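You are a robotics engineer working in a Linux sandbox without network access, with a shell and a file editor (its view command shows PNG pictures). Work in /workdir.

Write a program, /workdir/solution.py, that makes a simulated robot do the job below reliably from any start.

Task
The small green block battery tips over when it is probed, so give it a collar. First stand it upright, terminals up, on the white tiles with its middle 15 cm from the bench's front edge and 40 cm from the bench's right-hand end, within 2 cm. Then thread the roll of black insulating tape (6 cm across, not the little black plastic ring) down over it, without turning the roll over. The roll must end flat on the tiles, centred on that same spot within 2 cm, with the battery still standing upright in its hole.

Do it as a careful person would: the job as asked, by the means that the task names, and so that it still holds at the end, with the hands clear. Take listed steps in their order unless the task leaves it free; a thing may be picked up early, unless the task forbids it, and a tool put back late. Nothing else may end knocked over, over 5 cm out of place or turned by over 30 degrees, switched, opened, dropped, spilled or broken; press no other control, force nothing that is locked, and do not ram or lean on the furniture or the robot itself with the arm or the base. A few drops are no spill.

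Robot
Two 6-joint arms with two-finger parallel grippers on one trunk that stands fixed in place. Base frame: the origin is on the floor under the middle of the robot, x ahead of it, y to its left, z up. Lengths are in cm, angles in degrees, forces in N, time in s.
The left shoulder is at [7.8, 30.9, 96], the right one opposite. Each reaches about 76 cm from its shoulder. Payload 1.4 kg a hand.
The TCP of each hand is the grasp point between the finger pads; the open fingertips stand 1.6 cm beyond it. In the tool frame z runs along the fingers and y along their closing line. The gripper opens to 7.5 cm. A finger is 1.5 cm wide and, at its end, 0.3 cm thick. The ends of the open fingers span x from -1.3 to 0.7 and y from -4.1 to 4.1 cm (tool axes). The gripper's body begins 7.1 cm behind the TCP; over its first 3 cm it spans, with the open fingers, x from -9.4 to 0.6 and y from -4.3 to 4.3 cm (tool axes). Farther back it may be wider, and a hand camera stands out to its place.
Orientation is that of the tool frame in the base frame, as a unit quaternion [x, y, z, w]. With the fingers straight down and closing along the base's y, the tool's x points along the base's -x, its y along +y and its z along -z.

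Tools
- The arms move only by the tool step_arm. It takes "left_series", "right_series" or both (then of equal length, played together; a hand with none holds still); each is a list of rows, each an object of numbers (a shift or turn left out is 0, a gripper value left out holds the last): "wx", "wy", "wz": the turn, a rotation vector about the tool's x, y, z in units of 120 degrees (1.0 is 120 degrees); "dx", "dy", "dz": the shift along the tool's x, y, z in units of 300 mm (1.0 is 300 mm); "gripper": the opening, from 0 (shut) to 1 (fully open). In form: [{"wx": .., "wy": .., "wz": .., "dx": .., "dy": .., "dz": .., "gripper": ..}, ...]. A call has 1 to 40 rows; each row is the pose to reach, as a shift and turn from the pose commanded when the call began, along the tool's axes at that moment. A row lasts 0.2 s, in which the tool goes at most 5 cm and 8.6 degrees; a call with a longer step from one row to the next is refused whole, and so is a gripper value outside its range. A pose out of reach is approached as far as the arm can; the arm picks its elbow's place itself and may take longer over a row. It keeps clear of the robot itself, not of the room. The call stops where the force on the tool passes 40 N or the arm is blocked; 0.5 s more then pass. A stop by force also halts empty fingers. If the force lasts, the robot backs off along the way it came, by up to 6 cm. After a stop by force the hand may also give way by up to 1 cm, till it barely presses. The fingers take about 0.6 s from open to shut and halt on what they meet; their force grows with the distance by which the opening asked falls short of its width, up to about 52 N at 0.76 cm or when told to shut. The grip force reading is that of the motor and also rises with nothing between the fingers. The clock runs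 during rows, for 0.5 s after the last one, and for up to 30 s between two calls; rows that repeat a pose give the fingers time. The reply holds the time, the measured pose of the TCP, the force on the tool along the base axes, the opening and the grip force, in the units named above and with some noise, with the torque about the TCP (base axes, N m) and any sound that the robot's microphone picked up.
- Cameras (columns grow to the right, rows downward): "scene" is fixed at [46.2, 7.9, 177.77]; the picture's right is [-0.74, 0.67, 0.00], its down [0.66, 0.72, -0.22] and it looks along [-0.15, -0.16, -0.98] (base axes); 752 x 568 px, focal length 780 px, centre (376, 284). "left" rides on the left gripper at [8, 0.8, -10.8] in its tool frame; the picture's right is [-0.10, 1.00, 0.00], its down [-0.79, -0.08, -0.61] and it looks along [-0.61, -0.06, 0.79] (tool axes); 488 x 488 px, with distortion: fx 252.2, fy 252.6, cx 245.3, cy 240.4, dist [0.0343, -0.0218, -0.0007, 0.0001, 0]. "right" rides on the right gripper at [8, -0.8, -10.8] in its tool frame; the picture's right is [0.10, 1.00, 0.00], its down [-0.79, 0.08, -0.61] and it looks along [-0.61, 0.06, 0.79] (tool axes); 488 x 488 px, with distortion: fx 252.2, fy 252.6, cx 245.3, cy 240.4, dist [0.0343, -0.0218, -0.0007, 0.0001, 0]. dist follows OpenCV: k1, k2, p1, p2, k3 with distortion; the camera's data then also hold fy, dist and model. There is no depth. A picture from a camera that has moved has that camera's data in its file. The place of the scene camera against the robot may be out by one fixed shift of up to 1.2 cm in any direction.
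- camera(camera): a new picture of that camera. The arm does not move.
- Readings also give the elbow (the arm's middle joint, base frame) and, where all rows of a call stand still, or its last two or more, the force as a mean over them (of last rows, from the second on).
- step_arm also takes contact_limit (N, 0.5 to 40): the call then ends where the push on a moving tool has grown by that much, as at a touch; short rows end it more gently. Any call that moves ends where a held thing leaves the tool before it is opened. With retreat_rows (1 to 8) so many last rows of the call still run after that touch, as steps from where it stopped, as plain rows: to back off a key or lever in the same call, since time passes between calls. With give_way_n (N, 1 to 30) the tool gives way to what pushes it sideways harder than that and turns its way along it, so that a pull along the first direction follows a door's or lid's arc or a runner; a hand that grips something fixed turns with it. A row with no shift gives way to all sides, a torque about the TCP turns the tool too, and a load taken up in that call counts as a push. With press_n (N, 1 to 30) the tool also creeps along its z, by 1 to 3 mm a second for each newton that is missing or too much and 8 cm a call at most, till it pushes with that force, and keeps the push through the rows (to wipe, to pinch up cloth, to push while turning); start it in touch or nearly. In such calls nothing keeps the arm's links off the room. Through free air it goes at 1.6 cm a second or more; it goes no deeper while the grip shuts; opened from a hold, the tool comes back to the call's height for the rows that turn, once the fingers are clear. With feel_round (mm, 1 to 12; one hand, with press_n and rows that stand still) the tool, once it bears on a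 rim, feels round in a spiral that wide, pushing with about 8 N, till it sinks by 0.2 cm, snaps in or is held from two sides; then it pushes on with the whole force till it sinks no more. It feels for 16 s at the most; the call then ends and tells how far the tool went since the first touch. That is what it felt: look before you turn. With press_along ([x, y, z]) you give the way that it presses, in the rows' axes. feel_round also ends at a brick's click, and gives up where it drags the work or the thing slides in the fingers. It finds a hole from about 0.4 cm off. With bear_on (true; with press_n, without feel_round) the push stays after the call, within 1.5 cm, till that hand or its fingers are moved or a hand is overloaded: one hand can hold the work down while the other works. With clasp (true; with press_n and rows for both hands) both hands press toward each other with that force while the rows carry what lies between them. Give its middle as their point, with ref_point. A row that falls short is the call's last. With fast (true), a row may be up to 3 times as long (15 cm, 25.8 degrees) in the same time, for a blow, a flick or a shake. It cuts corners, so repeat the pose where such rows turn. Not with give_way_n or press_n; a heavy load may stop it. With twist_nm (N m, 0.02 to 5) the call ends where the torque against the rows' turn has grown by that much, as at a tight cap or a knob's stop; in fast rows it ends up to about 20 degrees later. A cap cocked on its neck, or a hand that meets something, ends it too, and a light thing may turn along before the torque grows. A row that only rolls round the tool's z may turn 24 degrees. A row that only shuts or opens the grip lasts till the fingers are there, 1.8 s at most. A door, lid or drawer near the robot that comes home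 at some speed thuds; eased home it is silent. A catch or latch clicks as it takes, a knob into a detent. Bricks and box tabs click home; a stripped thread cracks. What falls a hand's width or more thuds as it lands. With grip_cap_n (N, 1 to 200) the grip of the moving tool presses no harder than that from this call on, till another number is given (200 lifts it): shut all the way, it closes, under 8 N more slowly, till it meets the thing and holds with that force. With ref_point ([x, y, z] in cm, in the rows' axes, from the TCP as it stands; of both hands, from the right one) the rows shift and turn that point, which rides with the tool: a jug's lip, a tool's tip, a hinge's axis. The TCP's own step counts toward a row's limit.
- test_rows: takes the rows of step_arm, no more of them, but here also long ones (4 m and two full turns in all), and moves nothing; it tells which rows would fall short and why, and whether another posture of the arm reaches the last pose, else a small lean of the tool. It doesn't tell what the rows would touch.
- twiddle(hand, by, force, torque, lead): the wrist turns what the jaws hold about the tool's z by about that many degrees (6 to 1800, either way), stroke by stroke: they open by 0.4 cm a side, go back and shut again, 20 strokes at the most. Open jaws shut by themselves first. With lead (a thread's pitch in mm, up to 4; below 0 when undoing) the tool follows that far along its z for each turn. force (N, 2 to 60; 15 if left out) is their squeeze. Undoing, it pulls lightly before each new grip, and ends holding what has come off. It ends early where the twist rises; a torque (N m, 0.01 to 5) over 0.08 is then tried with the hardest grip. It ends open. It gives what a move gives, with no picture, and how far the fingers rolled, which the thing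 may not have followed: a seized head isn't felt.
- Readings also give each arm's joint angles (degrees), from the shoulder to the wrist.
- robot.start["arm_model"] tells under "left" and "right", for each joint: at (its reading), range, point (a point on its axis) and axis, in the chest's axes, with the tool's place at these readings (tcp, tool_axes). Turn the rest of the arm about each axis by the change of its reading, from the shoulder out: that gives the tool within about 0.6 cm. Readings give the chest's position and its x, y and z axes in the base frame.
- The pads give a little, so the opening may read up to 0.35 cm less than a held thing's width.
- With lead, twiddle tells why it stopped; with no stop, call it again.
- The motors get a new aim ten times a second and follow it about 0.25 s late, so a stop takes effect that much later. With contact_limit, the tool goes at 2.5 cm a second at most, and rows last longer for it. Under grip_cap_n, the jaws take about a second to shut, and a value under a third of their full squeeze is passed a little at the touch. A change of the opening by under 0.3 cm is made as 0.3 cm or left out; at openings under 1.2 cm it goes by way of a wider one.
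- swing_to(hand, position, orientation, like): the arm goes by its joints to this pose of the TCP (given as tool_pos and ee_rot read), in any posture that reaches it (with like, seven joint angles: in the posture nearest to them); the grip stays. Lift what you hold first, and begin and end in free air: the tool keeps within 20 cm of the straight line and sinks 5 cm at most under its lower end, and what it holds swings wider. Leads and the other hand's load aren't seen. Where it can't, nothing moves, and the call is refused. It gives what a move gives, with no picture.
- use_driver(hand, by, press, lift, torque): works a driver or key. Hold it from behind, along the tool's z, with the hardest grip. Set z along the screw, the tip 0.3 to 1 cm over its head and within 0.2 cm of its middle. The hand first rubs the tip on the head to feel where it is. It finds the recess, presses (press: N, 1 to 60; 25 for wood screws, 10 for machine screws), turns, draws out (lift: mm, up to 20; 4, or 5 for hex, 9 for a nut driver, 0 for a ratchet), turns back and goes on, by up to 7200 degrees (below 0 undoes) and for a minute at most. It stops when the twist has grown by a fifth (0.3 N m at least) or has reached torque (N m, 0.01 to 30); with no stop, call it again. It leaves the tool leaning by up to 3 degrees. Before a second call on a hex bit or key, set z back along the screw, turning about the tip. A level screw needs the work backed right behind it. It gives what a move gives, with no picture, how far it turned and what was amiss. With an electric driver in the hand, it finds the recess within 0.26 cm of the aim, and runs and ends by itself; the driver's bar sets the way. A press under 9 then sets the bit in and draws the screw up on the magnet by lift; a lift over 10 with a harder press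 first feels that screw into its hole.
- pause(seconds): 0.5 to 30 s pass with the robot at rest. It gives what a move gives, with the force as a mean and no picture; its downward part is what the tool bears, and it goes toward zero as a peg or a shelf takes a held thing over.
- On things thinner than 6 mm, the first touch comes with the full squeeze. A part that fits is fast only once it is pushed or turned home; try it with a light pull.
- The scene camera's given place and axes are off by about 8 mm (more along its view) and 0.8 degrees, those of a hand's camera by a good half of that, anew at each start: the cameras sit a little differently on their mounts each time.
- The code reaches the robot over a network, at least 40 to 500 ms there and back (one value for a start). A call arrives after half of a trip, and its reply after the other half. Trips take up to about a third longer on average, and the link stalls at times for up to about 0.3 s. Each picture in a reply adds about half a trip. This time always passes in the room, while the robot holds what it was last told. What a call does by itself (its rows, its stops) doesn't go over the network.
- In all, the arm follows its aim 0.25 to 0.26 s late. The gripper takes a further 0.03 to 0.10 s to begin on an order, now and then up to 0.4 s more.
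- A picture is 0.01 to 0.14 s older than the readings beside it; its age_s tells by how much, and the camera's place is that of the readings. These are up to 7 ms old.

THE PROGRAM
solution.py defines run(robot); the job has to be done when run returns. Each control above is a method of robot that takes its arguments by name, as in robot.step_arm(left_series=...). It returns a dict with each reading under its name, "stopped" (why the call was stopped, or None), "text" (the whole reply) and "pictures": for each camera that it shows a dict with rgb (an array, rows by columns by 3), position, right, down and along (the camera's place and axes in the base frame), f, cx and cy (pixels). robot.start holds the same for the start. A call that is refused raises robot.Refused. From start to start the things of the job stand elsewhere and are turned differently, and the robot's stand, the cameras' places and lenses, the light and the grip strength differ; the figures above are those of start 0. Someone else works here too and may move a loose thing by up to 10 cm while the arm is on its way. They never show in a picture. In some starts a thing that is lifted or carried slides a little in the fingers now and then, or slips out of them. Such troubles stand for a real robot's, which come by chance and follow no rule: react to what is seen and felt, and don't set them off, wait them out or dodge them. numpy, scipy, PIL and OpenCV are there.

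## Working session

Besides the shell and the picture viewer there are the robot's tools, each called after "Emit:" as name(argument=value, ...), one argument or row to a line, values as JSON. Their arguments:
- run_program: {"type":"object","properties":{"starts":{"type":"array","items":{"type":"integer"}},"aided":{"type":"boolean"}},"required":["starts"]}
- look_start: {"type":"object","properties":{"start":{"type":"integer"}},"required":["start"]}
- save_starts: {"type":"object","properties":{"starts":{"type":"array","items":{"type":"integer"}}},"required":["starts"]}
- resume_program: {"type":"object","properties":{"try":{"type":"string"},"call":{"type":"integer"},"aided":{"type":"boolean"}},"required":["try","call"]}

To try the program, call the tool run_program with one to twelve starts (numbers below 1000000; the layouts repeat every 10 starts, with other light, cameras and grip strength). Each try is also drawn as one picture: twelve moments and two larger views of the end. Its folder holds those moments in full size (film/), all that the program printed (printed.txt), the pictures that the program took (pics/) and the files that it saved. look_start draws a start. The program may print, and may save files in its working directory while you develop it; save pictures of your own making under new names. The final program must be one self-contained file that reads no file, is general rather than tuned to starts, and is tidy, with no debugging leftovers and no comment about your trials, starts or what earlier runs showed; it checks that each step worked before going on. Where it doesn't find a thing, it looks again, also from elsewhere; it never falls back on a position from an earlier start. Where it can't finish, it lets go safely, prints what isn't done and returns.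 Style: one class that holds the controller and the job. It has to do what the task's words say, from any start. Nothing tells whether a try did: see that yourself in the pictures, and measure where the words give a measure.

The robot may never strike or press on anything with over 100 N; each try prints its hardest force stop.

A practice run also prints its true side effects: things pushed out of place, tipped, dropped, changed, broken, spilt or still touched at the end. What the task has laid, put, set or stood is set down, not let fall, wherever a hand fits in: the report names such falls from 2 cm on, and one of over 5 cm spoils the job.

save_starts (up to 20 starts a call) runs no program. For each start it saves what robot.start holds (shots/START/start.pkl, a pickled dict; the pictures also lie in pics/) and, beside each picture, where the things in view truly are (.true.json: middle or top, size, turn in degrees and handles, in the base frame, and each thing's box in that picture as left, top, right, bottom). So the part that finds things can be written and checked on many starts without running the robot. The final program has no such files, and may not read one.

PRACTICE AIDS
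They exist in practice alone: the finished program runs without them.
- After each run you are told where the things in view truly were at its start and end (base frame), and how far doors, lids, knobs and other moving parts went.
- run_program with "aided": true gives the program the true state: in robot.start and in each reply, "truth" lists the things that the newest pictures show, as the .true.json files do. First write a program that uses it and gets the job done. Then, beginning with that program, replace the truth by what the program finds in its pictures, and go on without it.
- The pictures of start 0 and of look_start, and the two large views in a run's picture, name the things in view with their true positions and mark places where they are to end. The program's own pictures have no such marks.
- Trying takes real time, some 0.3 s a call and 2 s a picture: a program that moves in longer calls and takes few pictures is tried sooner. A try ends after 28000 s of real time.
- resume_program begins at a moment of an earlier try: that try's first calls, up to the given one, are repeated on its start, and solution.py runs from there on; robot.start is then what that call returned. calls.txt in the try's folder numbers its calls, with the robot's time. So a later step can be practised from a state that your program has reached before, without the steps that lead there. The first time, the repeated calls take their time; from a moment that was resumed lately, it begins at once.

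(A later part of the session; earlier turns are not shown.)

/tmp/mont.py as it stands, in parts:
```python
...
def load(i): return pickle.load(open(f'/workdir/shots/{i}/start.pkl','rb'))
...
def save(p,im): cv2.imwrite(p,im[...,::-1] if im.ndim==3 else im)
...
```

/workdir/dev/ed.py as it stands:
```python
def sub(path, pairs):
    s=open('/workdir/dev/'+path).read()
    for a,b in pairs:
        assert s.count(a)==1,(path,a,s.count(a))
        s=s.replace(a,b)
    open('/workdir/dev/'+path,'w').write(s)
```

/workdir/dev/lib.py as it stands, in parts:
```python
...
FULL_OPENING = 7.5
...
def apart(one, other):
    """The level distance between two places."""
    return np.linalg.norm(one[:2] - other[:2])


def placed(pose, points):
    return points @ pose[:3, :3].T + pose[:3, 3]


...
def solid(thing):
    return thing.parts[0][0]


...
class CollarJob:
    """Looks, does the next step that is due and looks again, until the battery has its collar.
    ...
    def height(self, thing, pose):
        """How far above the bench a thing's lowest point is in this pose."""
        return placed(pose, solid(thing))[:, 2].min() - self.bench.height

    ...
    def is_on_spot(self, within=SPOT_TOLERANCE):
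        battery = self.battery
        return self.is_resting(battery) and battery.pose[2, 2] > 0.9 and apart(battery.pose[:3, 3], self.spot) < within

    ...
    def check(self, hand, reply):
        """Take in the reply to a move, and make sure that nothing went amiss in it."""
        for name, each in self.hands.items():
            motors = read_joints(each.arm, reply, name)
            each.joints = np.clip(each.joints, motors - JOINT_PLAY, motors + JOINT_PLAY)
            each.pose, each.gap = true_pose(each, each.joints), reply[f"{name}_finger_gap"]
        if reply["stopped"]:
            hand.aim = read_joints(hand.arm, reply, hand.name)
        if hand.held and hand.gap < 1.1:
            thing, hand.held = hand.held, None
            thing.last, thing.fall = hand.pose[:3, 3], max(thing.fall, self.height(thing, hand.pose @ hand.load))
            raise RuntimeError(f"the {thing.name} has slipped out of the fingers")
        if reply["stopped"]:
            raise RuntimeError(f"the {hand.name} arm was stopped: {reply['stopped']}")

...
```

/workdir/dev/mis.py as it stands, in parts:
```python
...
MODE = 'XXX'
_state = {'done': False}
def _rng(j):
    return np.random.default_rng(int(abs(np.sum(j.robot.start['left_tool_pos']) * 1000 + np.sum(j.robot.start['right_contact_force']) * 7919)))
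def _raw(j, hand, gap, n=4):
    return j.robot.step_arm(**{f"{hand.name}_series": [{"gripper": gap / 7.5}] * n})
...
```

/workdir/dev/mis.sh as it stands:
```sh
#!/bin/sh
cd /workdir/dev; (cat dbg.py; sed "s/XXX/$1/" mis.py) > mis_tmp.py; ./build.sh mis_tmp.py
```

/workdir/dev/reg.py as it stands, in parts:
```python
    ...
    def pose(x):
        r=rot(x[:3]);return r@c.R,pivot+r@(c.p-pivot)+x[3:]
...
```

```bash
cd /workdir; cat runs/018_start605/trace.txt | cut -c1-200; cat dev/rec.py; cat dev/mis.py; cat dev/calls.py
```

```text
[13] find_bench [49.8  -9.1  79.25] {'height': np.float64(79.25), 'joints': array([15.2,  0.3]), 'corner': array([ 34.8, -49.1])}
[18] look l n3 d0.26/0.5 B [ 1.75 19.59  2.26] t0 y96 R [-4.45 15.89  0.96] t0 y-0
[20] settle miss [-0.01 -0.04  0.04] 0.2
[21] look l n3 d0.15/0.2 B [ 1.74 19.58  2.26] t0 y96 R [-4.48 15.88  0.97] t0 y0
[22] settle miss [0.05 0.03 0.02] 0.2
[23] look l n2 d0.04/0.1 B [ 1.66 19.56  2.29] t0 y96 R [-4.5  15.86  0.95] t0 y0
[23] settle miss [ 0.12  0.09 -0.01] 0.7
[26] look l n3 d0.09/0.1 B held [ 1.49 19.77  3.44] t0.6 in[ 0.08 -0.01  0.94] R [-4.42 15.89  0.97] t0 y0
[26] pick left battery h6 l36 gap 2.59
[27] carry miss [-0.17  0.13  1.27]
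[28] look l n2 d0.30/0.5 B held [-0.18  0.22  3.07] t0.8 in[ 0.19 -0.01  1.07] R [-4.42 15.89  0.97] t0 y0
[28] settle miss [-0.18  0.21  0.11] 0.8
[29] look l n2 d0.00/0.0 B held [-0.18  0.21  3.06] t0.7 in[ 0.18 -0.01  1.08] R [-4.42 15.89  0.97] t0 y0
[31] look l n2 d0.03/0.1 B held [-0.11  0.07  2.2 ] t0.2 in[ 0.2  -0.01  1.09] R [-4.42 15.89  0.97] t0 y0
[35] look l n4 d0.07/0.4 B [0.04 0.04 2.26] t0 y44 R [-4.42 15.89  0.97] t0 y0
[40] look r n5 d0.11/0.8 B [0.04 0.04 2.26] t0 y44 R [-4.45 15.9   0.94] t0 y0
[42] settle miss [-0.09 -0.11 -0.07] 0.5
[43] look r n4 d0.08/0.2 B [0.04 0.04 2.26] t0 y44 R [ 1.85 12.42  0.95] t0 y0
[43] pick right roll of tape h30 l28 gap 7.49
[47] look r n5 d0.08/0.1 B [0.04 0.04 2.26] t0 y44 R [ 1.82 12.42  0.95] t0 y0
[50] look r n3 d0.15/0.2 B [0.04 0.04 2.26] t0 y44 R [ 1.81 12.45  0.93] t0 y0
[52] settle miss [ 0.03 -0.02  0.18] 0.1
[53] look r n3 d0.10/0.2 B [0.04 0.04 2.26] t0 y44 R [ 1.91 12.47  0.91] t0 y-0
[54] settle miss [-0.05  0.02  0.02] 0.3
[55] look r n2 d0.06/0.2 B [0.04 0.04 2.26] t0 y44 R [ 1.9  12.48  0.92] t0 y-0
[55] settle miss [-0.04  0.07  0.03] 0.3
[58] look r n2 d0.07/0.1 B [0.04 0.04 2.26] t0 y44 R held [ 1.89 12.42  2.08] t0.1 in[0.02 0.01 1.13]
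[58] pick right roll of tape h30 l36 gap 5.94
[59] carry miss [-0.08 -0.02  0.02]
[60] look r n2 d0.15/0.3 B [0.14 0.11 2.27] t0 y45 R held [-0.12  0.12  6.89] t0.3 in[0.03 0.02 1.12]
[62] settle miss [-0.01  0.06 -0.  ] 0.5
[63] look r n2 d0.02/0.0 B [0.11 0.12 2.27] t0 y45 R held [0.15 0.17 6.7 ] t0.4 in[0.03 0.01 1.12]
[67] settle miss [-0.03 -0.13  0.01] 0.2
[68] look r n3 d0.05/0.1 B [0.14 0.1  2.27] t0 y45 R held [0.04 0.02 5.93] t0.1 in[0.03 0.01 1.12]
[72] settle miss [-0.01 -0.03 -0.03] 0.1
[73] look r n2 d0.02/0.1 B [0.14 0.12 2.27] t0 y45 R held [0.15 0.07 5.87] t0.0 in[0.03 0.01 1.12]
[75] look r n2 d0.01/0.0 B [0.13 0.12 2.27] t0 y44 R held [0.22 0.12 4.91] t0.4 in[0.02 0.   1.13]
[76] settle miss [-0.02  0.09  0.14] 0.2
[77] look r n1 d0.03/0.0 B [0.08 0.12 2.27] t0 y45 R held [0.09 0.22 3.65] t0.3 in[0.02 0.   1.12]
[78] settle miss [ 0.04 -0.04  0.04] 0.2
[79] look r n1 d0.03/0.0 B [0.08 0.12 2.27] t0 y45 R held [0.12 0.08 2.21] t0.5 in[ 0.01 -0.01  1.12]
[81] look r n1 d0.01/0.0 B [0.08 0.12 2.27] t0 y45 R held [0.08 0.05 0.97] t0.4 in[ 0.05 -0.    1.1 ]
[85] look r n3 d0.10/0.3 B [0.08 0.12 2.27] t0 y45 R [ 0.06 -0.02  0.92] t0 y-1


# ---- development recorder ----
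import pickle as _pickle
class _Rec:
    def __init__(s, robot):
        s._r = robot; s.start = robot.start; s.Refused = robot.Refused
        s.log = [('start', {}, robot.start)]
    def __getattr__(s, n):
        f = getattr(s._r, n)
        def g(**k):
            try: r = f(**k)
            except s.Refused as e:
                s.log.append((n, k, {'refused': str(e), 'pictures': {}})); raise
            s.log.append((n, k, r)); return r
        return g
_run = run
def run(robot):
    r = _Rec(robot)
    try:
        _run(r)
    finally:
        _pickle.dump(r.log, open('log.pkl', 'wb'))


# ---- practice only: staged mishaps ----
import os as _os
MODE = 'XXX'
_state = {'done': False}
def _rng(j):
    return np.random.default_rng(int(abs(np.sum(j.robot.start['left_tool_pos']) * 1000 + np.sum(j.robot.start['right_contact_force']) * 7919)))
def _raw(j, hand, gap, n=4):
    return j.robot.step_arm(**{f"{hand.name}_series": [{"gripper": gap / 7.5}] * n})
_carry = CollarJob.carry
def _bad_carry(self, hand, goal):
    rng = _rng(self)
    if not _state['done'] and MODE == 'dropB' and hand.held is self.battery:
        _state['done'] = True
        _carry(self, hand, nudged(hand.pose, difference(hand.pose, goal) * rng.choice([0.3, 0.7, 1.0])))
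        for k in range(10):
            a = rng.uniform(0, 360)
            g = shifted(pivoted(hand.pose, (hand.pose @ hand.load)[:3, 3], np.r_[yawed(a)[:, 0] * np.radians(33), 0, 0, 0]), UP * 1.0)
            if true_inverse(hand, g, hand.joints)[1] > 3 and (placed(g, hand_balls(7.5)[:, :3])[:, 2] - hand_balls(7.5)[:, 3]).min() > self.bench.height + 0.5: break
        back = shifted(hand.pose, UP * 3)
        self.glide(hand, [g], 1.0)
        print('staged: battery let fall, axis', round(a))
        _raw(self, hand, 7.5, 6)
        held, hand.held = hand.held, None
        self.glide(hand, [back], 1.0)
        hand.held = held
        self.check(hand, _raw(self, hand, 0))
    if not _state['done'] and MODE == 'dropR' and hand.held is self.roll:
        _state['done'] = True
        d, a = rng.choice([0.5, 0.8, 1.2, 1.8, 2.5, 3.2]), rng.uniform(0, 360)
        _carry(self, hand, shifted(goal, yawed(a)[:, 0] * d))
        print('staged: roll let fall, off by', d, round(a))
        _raw(self, hand, 7.5, 6)
        held, hand.held = hand.held, None
        self.glide(hand, [shifted(hand.pose, UP * 2.5)], 1.0)
        hand.held = held
        self.check(hand, _raw(self, hand, 0))
    _carry(self, hand, goal)
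CollarJob.carry = _bad_carry
import sys,pickle,numpy as np
np.set_printoptions(precision=1,suppress=True,linewidth=220)
L=pickle.load(open(f'/workdir/runs/{sys.argv[1]}/log.pkl','rb'))
for i,(n,k,r) in enumerate(L):
    if int(sys.argv[2])<=i<=int(sys.argv[3]) and n in('step_arm','swing_to'):
        h=k.get('hand') or ('left' if 'left_series' in k else 'right')
        if 'refused' in r: print(i,r);continue
        rows=k.get(h+'_series',[]);A=np.array([[x.get(c,0) for c in ('dx','dy','dz','wx','wy','wz')] for x in rows]).reshape(-1,6)*[30,30,30,120,120,120]
        print(i,n[:4],h[0],len(rows),A[-1] if len(A) else '',r[h+'_tool_pos'],np.delete(r[h+'_joint angles'],2),'F',r[h+'_contact_force'],r[h+'_finger_gap'],(r['stopped'] or '')[:50])
        if len(sys.argv)>4 and r['stopped']: print(A)
```

```bash
cd /workdir; cat > solution.py <<'E'
def run(robot):
    print(robot.start["text"])
    print(robot.start.get("truth"))
    for c in ("right", "scene"):
        r = robot.camera(camera=c)
        print([t for t in r.get("truth", []) if "tape" in str(t) or "battery" in str(t)])
    r = robot.pause(seconds=1.0)
    print(r["text"])
E
```

```text
(no output)
```

Emit:
resume_program(
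  try="017_start605",
  call=61,
  aided=true,
)

```text
start 605: the program ran to its end; ended at 125 s after 3 calls; force stops 0; side effects: tape tipped; tape was dropped, not set down; picture: runs/019_start605/film.png
truly, at the start (base frame, cm): green block battery middle [51.4, 10.5, 82.0], turned -84.0 degrees; insulating tape middle [45.2, 6.8, 80.5], turned 72.0 degrees; black plastic ring middle [51.6, 30.3, 80.0], turned -90.0 degrees; black test probe middle [63.3, 0.1, 80.2], turned 91.0 degrees
truly, at the end (base frame, cm): green block battery middle [49.6, -9.1, 82.0], turned -134.0 degrees; tiled bench top [78.8, 25.5, 79.6], turned -90.0 degrees; insulating tape middle [49.4, -1.9, 80.5], turned -57.0 degrees; black test probe middle [63.3, 0.1, 80.2], turned 91.0 degrees; red test probe middle [66.9, -1.4, 80.2], turned 87.0 degrees; black test lead middle [63.8, -30.8, 79.9]; blue test lead middle [66.5, -31.3, 79.9]; black plastic ring middle [51.6, 30.3, 80.0], turned -90.0 degrees; green main board middle [90.0, -7.0, 83.4], turned -93.0 degrees; orange power board middle [90.5, -6.1, 81.2], turned -92.0 degrees; solder spool middle [87.1, -24.6, 82.2], turned -65.0 degrees
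st probe', 'centre': [63.3, 0.1, 80.2], 'size': [11.2, 1.4, 1.4], 'yaw': 91.0, 'tilt': 2, 'foot_top_z': [79.3, 81.1]}, {'name': 'red test probe', 'centre': [66.9, -1.4, 80.2], 'size': [11.2, 1.4, 1.4], 'yaw': 87.0, 'tilt': 2, 'foot_top_z': [79.3, 81.1]}, {'name': 'black test lead', 'centre': [63.8, -30.8, 79.9], 'corners': [[71.7, -46.9, 82.0], [63.4, -5.5, 80.0], [63.4, -5.5, 80.0], [62.3, -47.5, 79.7]], 'top_z': 82.0}, {'name': 'blue test lead', 'centre': [66.5, -31.3, 79.9], 'corners': [[71.8, -46.3, 82.0], [66.6, -7.0, 80.0], [66.6, -7.0, 80.0], [63.1, -46.5, 79.7]], 'top_z': 82.0}, {'name': 'black plastic ring', 'centre': [51.6, 30.3, 80.0], 'size': [3.0, 3.7, 0.8], 'yaw': -90.0, 'tilt': 0, 'foot_top_z': [79.6, 80.4]}, {'name': 'green main board', 'centre': [90.0, -7.0, 83.4], 'size': [19.8, 15.4, 1.9], 'yaw': -93.0, 'tilt': 0, 'foot_top_z': [82.5, 84.4]}, {'name': 'orange power board', 'centre': [90.5, -6.1, 81.2], 'size': [26.2, 17.0, 2.5], 'yaw': -92.0, 'tilt': 0, 'foot_top_z': [80.0, 82.5]}, {'name': 'solder spool', 'centre': [87.1, -24.6, 82.2], 'size': [6.8, 4.5, 4.4], 'yaw': -65.0, 'tilt': 0, 'foot_top_z': [80.0, 84.4]}]
[{'name': 'green block battery', 'centre': [49.6, -9.1, 82.0], 'size': [2.6, 1.8, 4.8], 'yaw': -134.0, 'tilt': 0, 'foot_top_z': [79.6, 84.4]}, {'name': 'insulating tape', 'centre': [49.4, -1.9, 80.5], 'size': [6.2, 6.2, 1.9], 'yaw': -57.0, 'tilt': 180, 'foot_top_z': [79.6, 81.5]}]
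[{'name': 'green block battery', 'centre': [49.6, -9.1, 82.0], 'size': [2.6, 1.8, 4.8], 'yaw': -134.0, 'tilt': 0, 'foot_top_z': [79.6, 84.4]}, {'name': 'insulating tape', 'centre': [49.4, -1.9, 80.5], 'size': [6.2, 6.2, 1.9], 'yaw': -57.0, 'tilt': 180, 'foot_top_z': [79.6, 81.5]}]
time_s: 124.6
left_tool_pos: [27.9, 35.77, 100.38]
left_ee_rot: [-0.014, 1.0, -0.016, -0.006]
left_contact_force: [0.3, -0.3, -0.3]
left_mean force: [0.06, -0.35, 0.1]
left_wrist_torque: [0.01, 0.01, 0.02]
left_finger_gap: 7.49
left_grip_force: 0.0
left_joint angles: [-13.7, 0.6, 0.0, 98.8, 81.8, 88.3, -12.1]
left_elbow: [8.19, 30.49, 122.38]
right_tool_pos: [49.56, -8.37, 87.55]
right_ee_rot: [-0.255, 0.923, 0.072, 0.277]
right_contact_force: [0.7, -0.2, 0.2]
right_mean force: [-0.25, -0.03, -0.24]
right_wrist_torque: [0.04, -0.04, 0.0]
right_finger_gap: 0.0
right_grip_force: 7.9
right_joint angles: [26.0, 30.6, 0.0, 93.3, 22.9, 87.8, -4.3]
right_elbow: [19.89, -23.2, 118.69]
chest position: [0.0, -0.0, 96.01]
chest axes: [[1.0, 0.0, 0.0], [0.0, 1.0, 0.0], [0.0, 0.0, 1.0]]
```

```bash
cd /workdir; cut -c1-900 runs/019_start605/printed.txt | head -30; ls runs/019_start605 runs/019_start605/film runs/019_start605/pics
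```

```text
time_s: 122.8
left_tool_pos: [27.91, 35.77, 100.38]
left_ee_rot: [-0.014, 1.0, -0.016, -0.006]
left_contact_force: [2.5, 0.7, 0.5]
left_wrist_torque: [0.04, -0.01, 0.04]
left_finger_gap: 7.49
left_grip_force: 0.0
left_joint angles: [-13.7, 0.5, 0.0, 98.8, 81.7, 88.2, -12.1]
left_elbow: [8.19, 30.49, 122.38]
right_tool_pos: [49.54, -8.33, 87.56]
right_ee_rot: [-0.256, 0.923, 0.073, 0.277]
right_contact_force: [0.5, -0.6, -1.0]
right_wrist_torque: [0.04, 0.03, 0.02]
right_finger_gap: 3.6
right_grip_force: 0.1
right_joint angles: [26.0, 30.6, 0.0, 93.3, 22.8, 87.7, -4.3]
right_elbow: [19.89, -23.2, 118.69]
right joints allow a turn about the tool's z of: [120.0, -110.0]
chest position: [0.0, -0.0, 96.01]
chest axes: [[1.0, 0.0, 0.0], [0.0, 1.0, 0.0], [0.0, 0.0, 1.0]]
stopped in row 21 (right hand): the held thing left the tool; the commanded pose is now the measured one
[{'name': 'green block battery', 'centre': [49.6, -9.1, 82.0], 'size': [2.6, 1.8, 4.8], 'yaw': -134.0, 'tilt': 0, 'foot_top_z': [79.6, 84.4]}, {'name': 'insulating tape', 'centre': [49.4, -1.9, 80.5], 'size': [6.2, 6.2, 1.9], 'yaw': -57.0, 'tilt': 180, 'foot_top_z': [79.6, 81.5]}, {'name': 'black test probe', 'centre': [63.3, 0.1, 80.2], 'size': [11.2, 1.4, 1.4], 'yaw': 91.0, 'tilt': 2, 'foot_top_z': [79.3, 81.1]}, {'name': 'red test probe', 'centre': [66.9, -1.4, 80.2], 'size': [11.2, 1.4, 1.4], 'yaw': 87.0, 'tilt': 2, 'foot_top_z': [79.3, 81.1]}, {'name': 'black test lead', 'centre': [63.8, -30.8, 79.9], 'corners': [[71.7, -46.9, 82.0], [63.4, -5.5, 80.0], [63.4, -5.5, 80.0], [62.3, -47.5, 79.7]], 'top_z': 82.0}, {'name': 'blue test lead', 'centre': [66.5, -31.3, 79.9], 'corners': [[71.8, -46.3, 82.0], [66.6, -7.0, 80.0], [66.6, -7.0, 80.0], [63.1, -46.5, 79.7]], 'top_z': 82.0}, {'name
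[{'name': 'green block battery', 'centre': [49.6, -9.1, 82.0], 'size': [2.6, 1.8, 4.8], 'yaw': -134.0, 'tilt': 0, 'foot_top_z': [79.6, 84.4]}, {'name': 'insulating tape', 'centre': [49.4, -1.9, 80.5], 'size': [6.2, 6.2, 1.9], 'yaw': -57.0, 'tilt': 180, 'foot_top_z': [79.6, 81.5]}]
[{'name': 'green block battery', 'centre': [49.6, -9.1, 82.0], 'size': [2.6, 1.8, 4.8], 'yaw': -134.0, 'tilt': 0, 'foot_top_z': [79.6, 84.4]}, {'name': 'insulating tape', 'centre': [49.4, -1.9, 80.5], 'size': [6.2, 6.2, 1.9], 'yaw': -57.0, 'tilt': 180, 'foot_top_z': [79.6, 81.5]}]
time_s: 124.6
left_tool_pos: [27.9, 35.77, 100.38]
left_ee_rot: [-0.014, 1.0, -0.016, -0.006]
left_contact_force: [0.3, -0.3, -0.3]
left_mean force: [0.06, -0.35, 0.1]
left_wrist_torque: [0.01, 0.01, 0.02]
runs/019_start605:
calls.txt
film
film.png
pics
printed.txt
solution.py

runs/019_start605/film:
00_0s.png
01_12s.png
02_28s.png
03_41s.png
04_57s.png
05_62s.png
06_79s.png
07_84s.png
08_95s.png
09_110s.png
10_117s.png
11_125s.png

runs/019_start605/pics:
079_right.json
079_right.png
080_scene.json
080_scene.png
```

View /workdir/runs/019_start605/film.png

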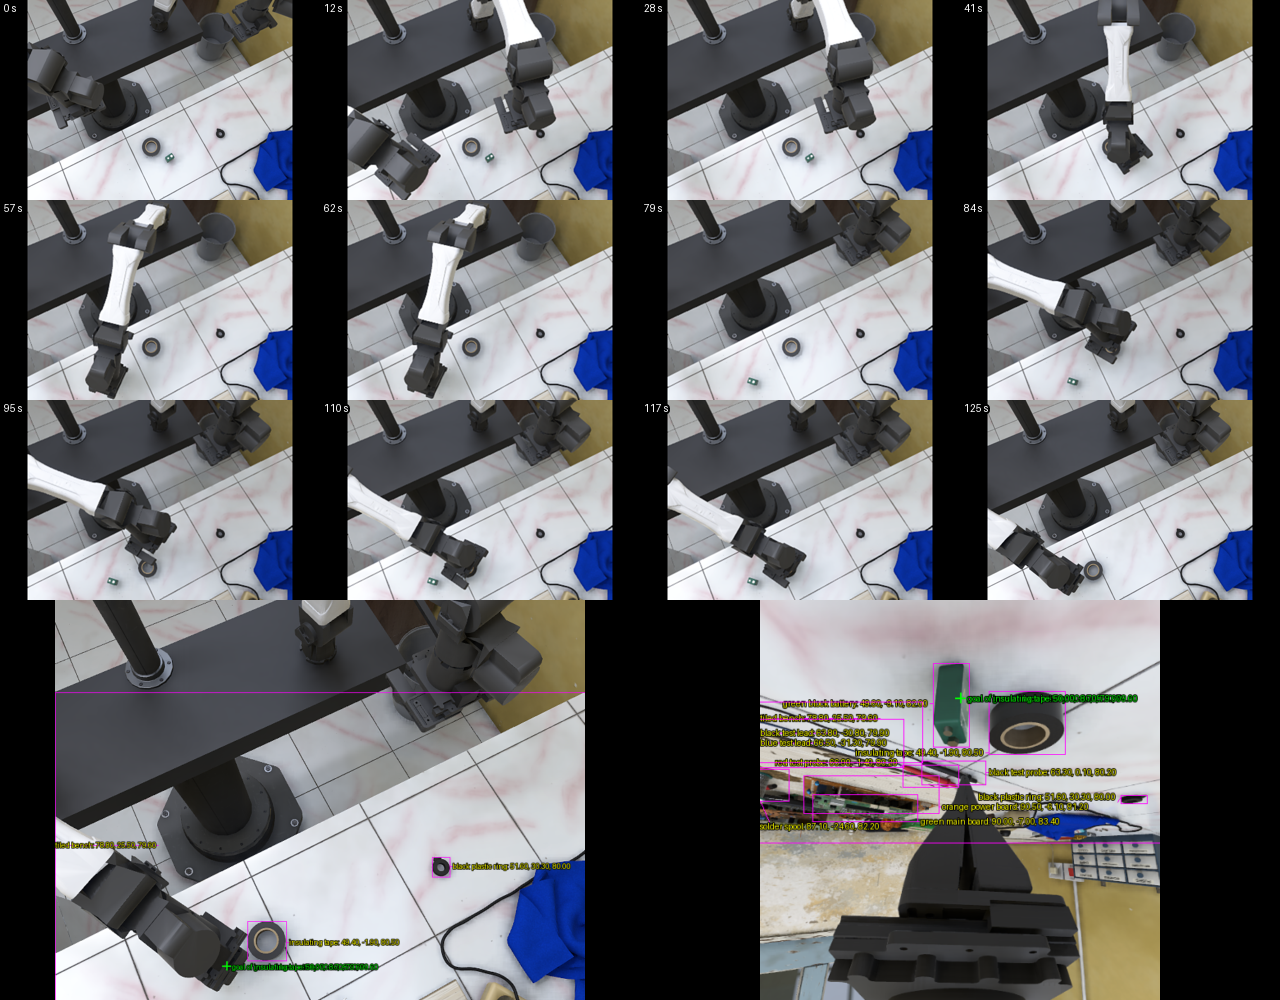

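```bash
cd /workdir; cp dev/bak/final_017.py solution.py; python3 - <<'E'
from PIL import Image, ImageDraw, ImageEnhance
import numpy as np
items=[('066',260,95),('070',248,172),('072',248,215),('087',256,97),('090',252,178),('093',250,215)]
im=Image.new('RGB',(600*3,520*2))
for i,(n,x,y) in enumerate(items):
    a=Image.open(f'runs/017_start605/pics/{n}_right.png').convert('RGB').crop((x-75,y-65,x+75,y+65)).resize((600,520),Image.BICUBIC)
    a=Image.fromarray((255*np.clip((np.array(a)/255.)*2.2,0,1)**0.9).astype(np.uint8))
    ImageDraw.Draw(a).text((5,5),n,fill=(255,0,0)); im.paste(a,(600*(i%3),520*(i//3)))
im.save('dev/m_605.png')
E
```

```text
(no output)
```

View /workdir/dev/m_605.png

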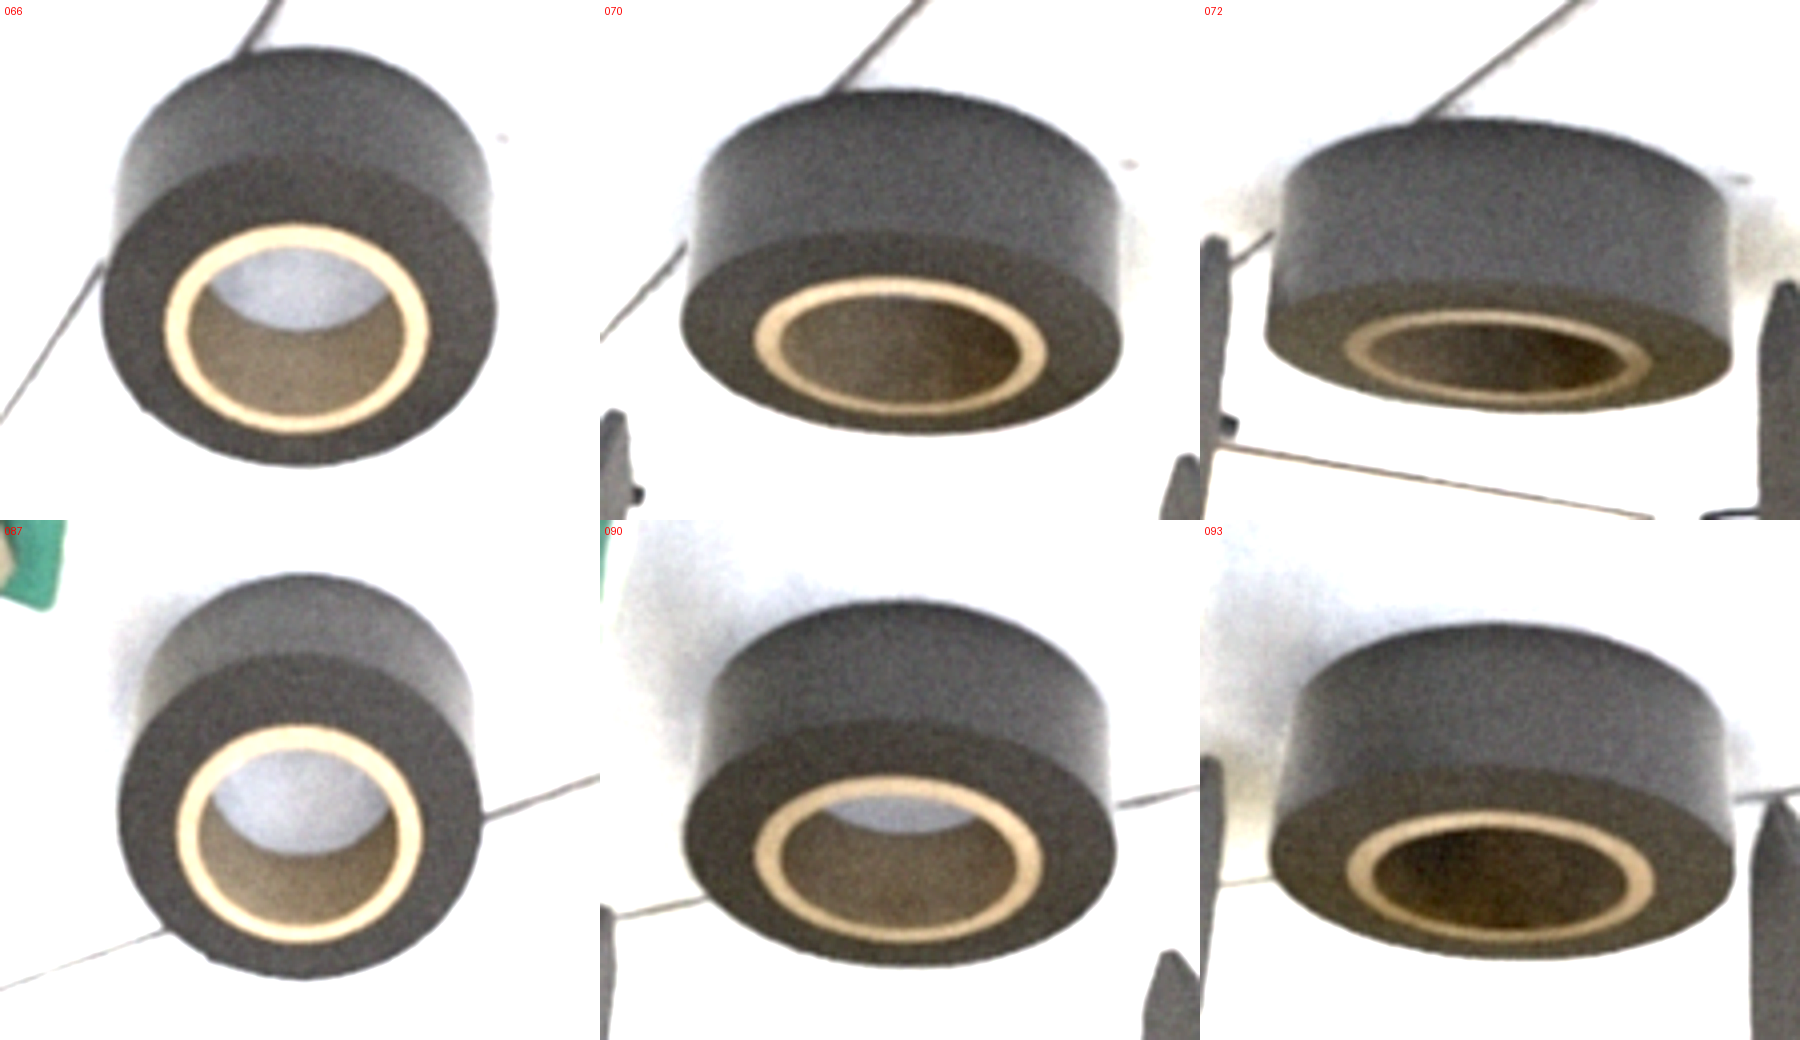

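```bash
cd /workdir; ls runs/018_start605/pics | grep png | tr '\n' ' '; echo; grep -l "left the tool" runs/*/printed.txt; grep -h "left the tool\|slipped out\|slid in" runs/*/printed.txt | cut -c1-150 | sort | uniq -c; python3 - <<'E'
import pickle,glob
for f in sorted(glob.glob('runs/*/log.pkl')):
    try: L=pickle.load(open(f,'rb'))
    except Exception as e: print(f,e); continue
    for i,(n,k,r) in enumerate(L):
        if r.get('stopped') and 'left the tool' in r['stopped']:
            print(f,i,r['stopped'][:60],r['left_finger_gap'],r['right_finger_gap'],len(k.get('left_series',k.get('right_series',[]))))
E
```

```text
000_left.png 000_right.png 000_scene.png 003_left.png 007_right.png 010_right.png 014_right.png 020_left.png 024_left.png 027_left.png 031_left.png 034_left.png 035_left.png 037_left.png 043_left.png 049_right.png 054_right.png 059_right.png 063_right.png 067_right.png 069_right.png 073_right.png 076_right.png 079_right.png 085_right.png 091_right.png 094_right.png 096_right.png 098_right.png 101_right.png 105_right.png 
runs/017_start605/printed.txt
runs/019_start605/printed.txt
      7 Setback: the battery has slipped out of the fingers.
      2 Setback: the battery slid in the fingers as it was lifted.
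      1 Setback: the right arm was stopped: stopped in row 21 (right hand): the held thing left the tool; the commanded pose is now the measured one.
      9 Setback: the roll of tape has slipped out of the fingers.
      1 Setback: the roll of tape slid in the fingers as it was lifted.
      1 stopped in row 21 (right hand): the held thing left the tool; the commanded pose is now the measured one
runs/010_start304/log.pkl 50 stopped in row 8 (left hand): the held thing left the tool;  0.28 7.52 40
```

```bash
cd /workdir; python3 - <<'E'
from PIL import Image, ImageDraw
import numpy as np
items=[('017','072'),('017','076'),('018','069'),('018','073')]
im=Image.new('RGB',(800*2,560*2))
for i,(r,n) in enumerate(items):
    a=Image.open(f'runs/{r}_start605/pics/{n}_right.png').convert('RGB').crop((150,150,350,290)).resize((800,560),Image.BICUBIC)
    a=Image.fromarray((255*np.clip((np.array(a)/255.)*1.8,0,1)**0.9).astype(np.uint8))
    ImageDraw.Draw(a).text((5,5),r+' '+n,fill=(255,0,0)); im.paste(a,(800*(i%2),560*(i//2)))
im.save('dev/m_605.png')
E
grep -l "roll of tape has slipped\|roll of tape slid" runs/*/printed.txt
```

```text
runs/011_start310/printed.txt
runs/011_start311/printed.txt
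runs/011_start312/printed.txt
runs/011_start313/printed.txt
runs/011_start314/printed.txt
runs/011_start315/printed.txt
runs/011_start316/printed.txt
runs/011_start318/printed.txt
runs/017_start605/printed.txt
```

View /workdir/dev/m_605.png

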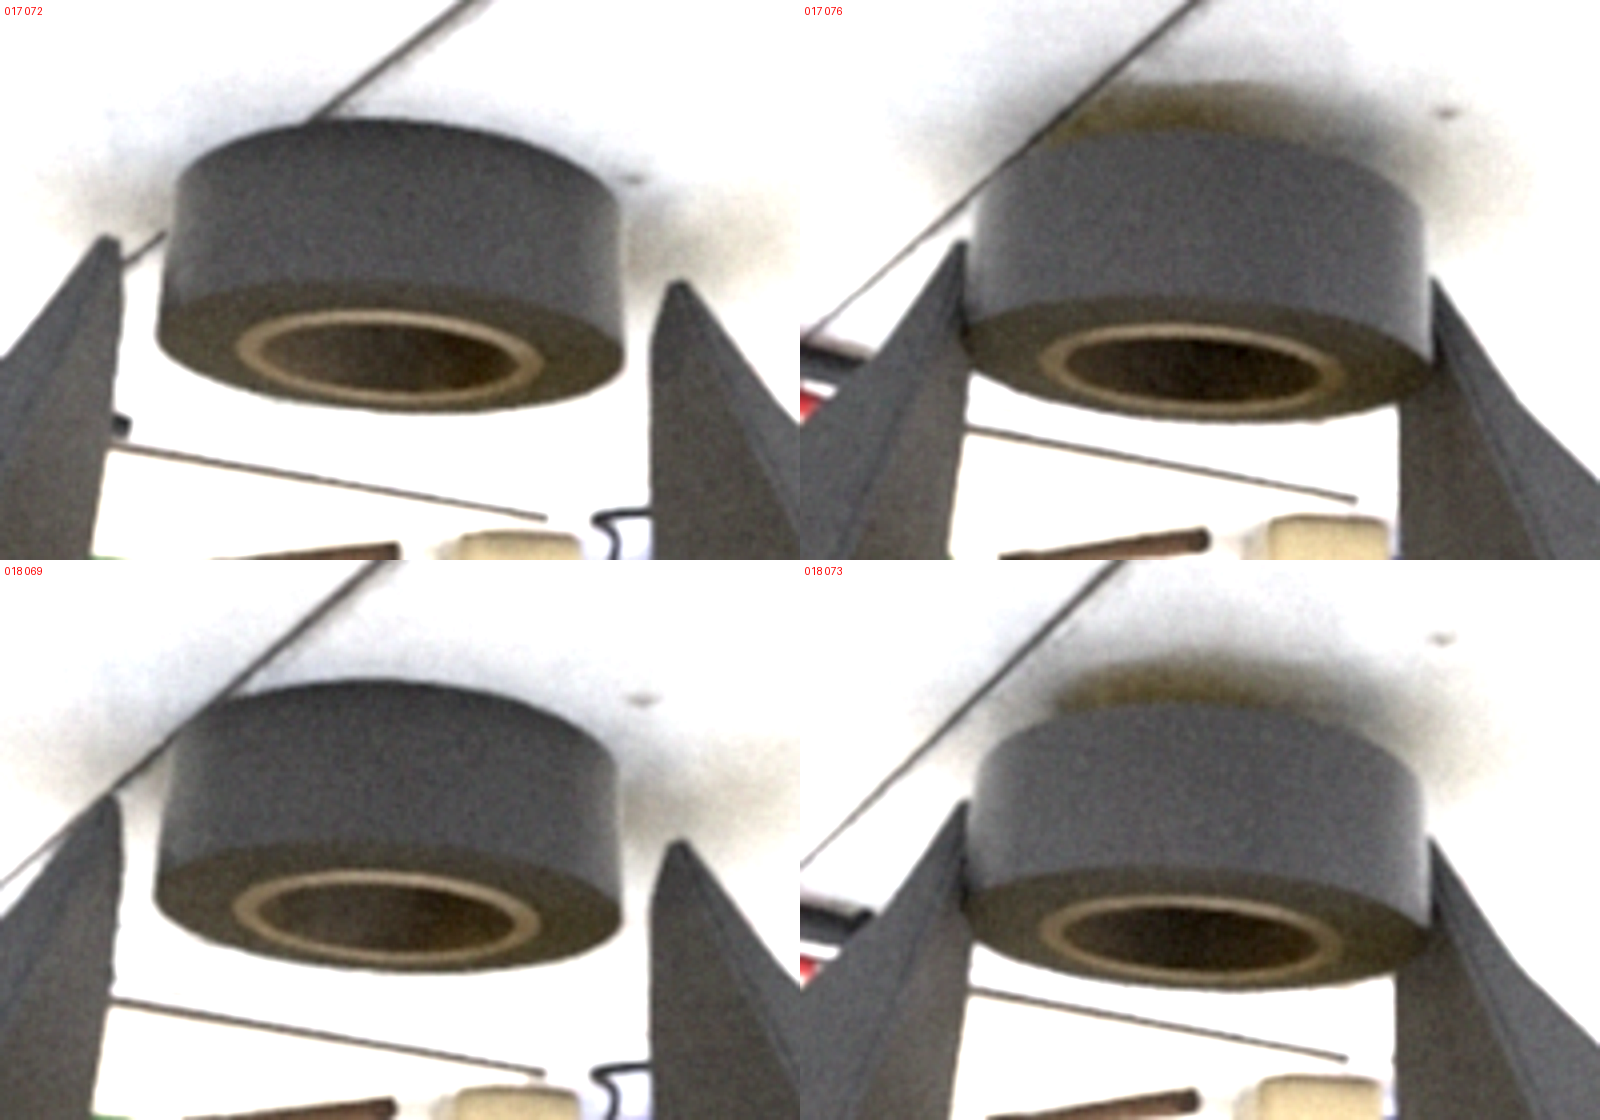

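```bash
cd /workdir/dev; grep -n "np.ptp" p1.py p1b.py p1c.py p2.py; grep -n "^def solid" -A22 p1*.py | head -60; cat ed.py
```

```text
p1.py:205:    return (colour.max(axis=-1) < 0.48) & (np.ptp(colour, axis=-1) < 0.08)
p1.py:233:    keep = ((sides.min(axis=0) > 0.5) & (np.ptp(sides, axis=0) < 0.15 * sides.max(axis=0))
p1.py:264:        runs = [run for run in runs if len(run) > 8 and np.ptp(points[run] @ along) > 14]
p1.py:265:        length = sum(np.ptp(points[run] @ along) for run in runs)
p2.py:131:        if abs(hand.gap - np.ptp(placed(load, solid(thing))[:, 1]) + 0.15) > 0.55:
p2.py:251:        return min(np.ptp(placed(load, solid(thing))[:, 1]) + 2.6, FULL_OPENING)
p1c.py:78:def solid(thing):
p1c.py-79-    return thing.parts[0][0]
p1c.py-80-
p1c.py-81-
p1c.py-82-def upper_axis(pose):
p1c.py-83-    """The one of a thing's own axes that points most nearly up."""
p1c.py-84-    index = abs(pose[2, :3]).argmax()
p1c.py-85-    return np.eye(3)[index] * np.sign(pose[2, index])
p1c.py-86-
p1c.py-87-
p1c.py-88-def rested(thing, pose, height):
p1c.py-89-    """The nearest pose in which the thing lies flat on this level."""
p1c.py-90-    axis = pose[:3, :3] @ upper_axis(pose)
p1c.py-91-    level = make_pose(turn(np.cross(axis, UP) / np.sinc(tilt(axis) / 180)) @ pose[:3, :3], pose[:3, 3])
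p1c.py-92-    return shifted(level, UP * (height - placed(level, solid(thing))[:, 2].min()))
p1c.py-93-
p1c.py-94-
p1c.py-95-def posts_of(thing):
p1c.py-96-    top = placed(thing.pose, solid(thing))[:, 2].max() + TERMINAL_HEIGHT
p1c.py-97-    if thing.parts is ROLL:
p1c.py-98-        return np.array([[*thing.pose[:2, 3], top, ROLL_RADIUS]])
p1c.py-99-    return np.array([[*place[:2], top, 1.6] for place in placed(thing.pose, np.outer([-1.3, 0, 1.3], UP))])
p1c.py-100-
def sub(path, pairs):
    s=open('/workdir/dev/'+path).read()
    for a,b in pairs:
        assert s.count(a)==1,(path,a,s.count(a))
        s=s.replace(a,b)
    open('/workdir/dev/'+path,'w').write(s)
```

```bash
cd /workdir/dev; python3 - <<'E'
from ed import sub
sub('p1c.py',[('''def upper_axis(pose):''','''def width(thing, load):
    """How wide a thing is between the fingers, with this pose in the tool's frame."""
    return np.ptp(placed(load, solid(thing))[:, 1])


def upper_axis(pose):''')])
sub('p2.py',[
('if abs(hand.gap - np.ptp(placed(load, solid(thing))[:, 1]) + 0.15) > 0.55:','if abs(hand.gap - width(thing, load) + 0.15) > 0.55:'),
('return min(np.ptp(placed(load, solid(thing))[:, 1]) + 2.6, FULL_OPENING)','return min(width(thing, load) + 2.6, FULL_OPENING)'),
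('if hand.held and hand.gap < 1.1:','if hand.held and (hand.gap < 0.55 * width(hand.held, hand.load) or "left the tool" in str(reply["stopped"])):'),
])
E
cat >> mis.py <<'E'
_glide = CollarJob.glide
def _bad_glide(self, hand, goals, pace):
    out = _glide(self, hand, goals, pace)
    if not _state['done'] and MODE == 'dropA' and hand.held is self.roll and self.is_on_spot():
        P = hand.pose @ hand.load
        if apart(P[:3, 3], self.battery.pose[:3, 3]) < 0.6 and self.height(self.roll, P) < _rng(self).choice([4.2, 3.0]):
            _state['done'] = True
            print('staged: roll let fall around the battery from', round(self.height(self.roll, P), 1))
            _raw(self, hand, 7.5, 6)
            r = _raw(self, hand, 0)
            print('gap', r[hand.name + '_finger_gap'])
            self.check(hand, r)
    return out
CollarJob.glide = _bad_glide
E
./mis.sh dropA; awk 'length>120' lib.py; python3 -c "import ast;ast.parse(open('/workdir/solution.py').read())"
```

```text
(no output)
```

Emit:
run_program(
  starts=[500,501,502,503],
  aided=true,
)

```text
start 500: the program ran to its end; ended at 144 s after 67 calls; force stops 0; side effects: none; picture: runs/020_start500/film.png
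truly, at the start (base frame, cm): green block battery middle [45.4, 1.9, 82.0], turned 59.0 degrees; tiled bench top [83.8, 35.5, 79.6], turned -90.0 degrees; insulating tape middle [43.2, -19.6, 80.5], turned -95.0 degrees; black plastic ring middle [56.6, 7.4, 80.0], turned -90.0 degrees; black test lead middle [68.8, -20.8, 79.9]; black test probe middle [68.3, 10.1, 80.2], turned 91.0 degrees; blue test lead middle [71.5, -21.3, 79.9]
truly, at the end (base frame, cm): green block battery middle [54.8, 1.7, 82.0], turned 32.0 degrees; tiled bench top [83.8, 35.5, 79.6], turned -90.0 degrees; insulating tape middle [54.7, 1.6, 80.5], turned -107.0 degrees; black plastic ring middle [56.6, 7.4, 80.0], turned -90.0 degrees
truly, parts that move: multimeter range dial turns from -120 (shut) to 80 (open) degrees: 0 at the start, 0 to 0 on the way, 0 at the end; multimeter zero knob turns from -90 (shut) to 90 (open) degrees: -60 at the start, -60 to -60 on the way, -60 at the end
staged: roll let fall around the battery from 3.7
gap 1.66
Setback: the roll of tape has slipped out of the fingers.
Done: the battery stands on its spot, with the roll flat around it.
Not sure: the roll fell on the way, and may have turned over.

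start 501: the program ran to its end; ended at 147 s after 62 calls; force stops 0; side effects: none; picture: runs/020_start501/film.png
truly, at the start (base frame, cm): green block battery middle [43.3, 22.8, 82.0], turned -79.0 degrees; insulating tape middle [56.6, 4.9, 80.5], turned 99.0 degrees; black plastic ring middle [51.6, 29.6, 80.0], turned -90.0 degrees; black test probe middle [63.3, 5.1, 80.2], turned 91.0 degrees
truly, at the end (base frame, cm): green block battery middle [49.8, -4.0, 82.0], turned -119.0 degrees; tiled bench top [78.8, 30.5, 79.6], turned -90.0 degrees; insulating tape middle [49.8, -4.1, 80.5], turned 104.0 degrees; black plastic ring middle [51.6, 29.6, 80.0], turned -90.0 degrees; black test lead middle [63.8, -25.8, 79.9]; blue test lead middle [66.5, -26.3, 79.9]
truly, parts that move: multimeter range dial turns from -120 (shut) to 80 (open) degrees: 0 at the start, 0 to 0 on the way, 0 at the end; multimeter zero knob turns from -90 (shut) to 90 (open) degrees: -60 at the start, -60 to -60 on the way, -60 at the end
staged: roll let fall around the battery from 3.3
gap 1.82
Setback: the roll of tape has slipped out of the fingers.
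Done: the battery stands on its spot, with the roll flat around it.
Not sure: the roll fell on the way, and may have turned over.

start 502: the program ran to its end; ended at 613 s after 306 calls; force stops 0; side effects: none; picture: runs/020_start502/film.png
truly, at the start (base frame, cm): green block battery middle [40.5, 6.6, 82.0], turned -177.0 degrees; insulating tape middle [34.3, -8.2, 80.5], turned -59.0 degrees; black plastic ring middle [40.4, 12.0, 80.0], turned -90.0 degrees; black test probe middle [58.3, 0.1, 80.2], turned 91.0 degrees; black test lead middle [58.8, -30.8, 79.9]; soldering iron cord middle [62.3, 45.3, 80.5]; red test probe middle [61.9, -1.4, 80.2], turned 87.0 degrees; blue test lead middle [61.5, -31.3, 79.9]; blue rag middle [67.9, 43.0, 81.0], its own corners [[71.0, 49.2, 79.7], [79.5, 37.4, 81.7], [69.2, 40.5, 83.4], [57.6, 53.6, 80.0]], 27% lying open
truly, at the end (base frame, cm): green block battery middle [44.2, -9.2, 82.0], turned -150.0 degrees; tiled bench top [73.8, 25.5, 79.6], turned -90.0 degrees; insulating tape middle [44.3, -9.1, 80.5], turned -54.0 degrees; black plastic ring middle [40.4, 12.0, 80.0], turned -90.0 degrees; black test lead middle [58.8, -30.8, 79.9]; blue test lead middle [61.5, -31.3, 79.9]; soldering iron cord middle [62.3, 45.3, 80.5]; blue rag middle [67.9, 43.0, 81.0], its own corners [[71.0, 49.2, 79.7], [79.5, 37.4, 81.7], [69.2, 40.5, 83.4], [57.6, 53.6, 80.0]], 27% lying open
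truly, parts that move: multimeter range dial turns from -120 (shut) to 80 (open) degrees: 0 at the start, 0 to 0 on the way, 0 at the end; multimeter zero knob turns from -90 (shut) to 90 (open) degrees: -60 at the start, -60 to -60 on the way, -60 at the end; desoldering pump plunger slides from 0 (shut) to 85 (open) mm: -0 at the start, -0 to -0 on the way, -0 at the end; red long-nose pliers handle turns from 0 (shut) to 18 (open) degrees: 18 at the start, 18 to 18 on the way, 18 at the end
staged: roll let fall around the battery from 3.6
gap 1.66
Setback: the roll of tape has slipped out of the fingers.
Setback: the battery is not to be seen.
Setback: the battery is not to be seen.
Setback: the battery is not to be seen.
Setback: the battery is not to be seen.
Setback: the battery is not to be seen.
Setback: the battery is not to be seen.
Not done: the battery is not known to stand on its spot, and it has no collar.
Not sure: the roll fell on the way, and may have turned over.

start 503: the program ran to its end; ended at 160 s after 69 calls; force stops 0; side effects: none; picture: runs/020_start503/film.png
truly, at the start (base frame, cm): green block battery middle [42.6, 25.2, 82.0], turned -49.0 degrees; tiled bench top [83.8, 35.5, 79.6], turned -90.0 degrees; insulating tape middle [53.0, -13.5, 80.5], turned 96.0 degrees; black plastic ring middle [49.8, 22.0, 80.0], turned -90.0 degrees; black test lead middle [68.8, -20.8, 79.9]
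truly, at the end (base frame, cm): green block battery middle [54.9, 1.0, 82.0], turned -48.0 degrees; tiled bench top [83.8, 35.5, 79.6], turned -90.0 degrees; insulating tape middle [54.8, 0.9, 80.5], turned 109.0 degrees; black plastic ring middle [49.8, 22.0, 80.0], turned -90.0 degrees
truly, parts that move: multimeter range dial turns from -120 (shut) to 80 (open) degrees: 0 at the start, 0 to 0 on the way, 0 at the end; multimeter zero knob turns from -90 (shut) to 90 (open) degrees: -60 at the start, -60 to -60 on the way, -60 at the end; desoldering pump plunger slides from 0 (shut) to 85 (open) mm: -0 at the start, -0 to -0 on the way, -0 at the end
staged: roll let fall around the battery from 3.9
gap 0.0
Setback: the roll of tape has slipped out of the fingers.
Done: the battery stands on its spot, with the roll flat around it.
Not sure: the roll fell on the way, and may have turned over.
```

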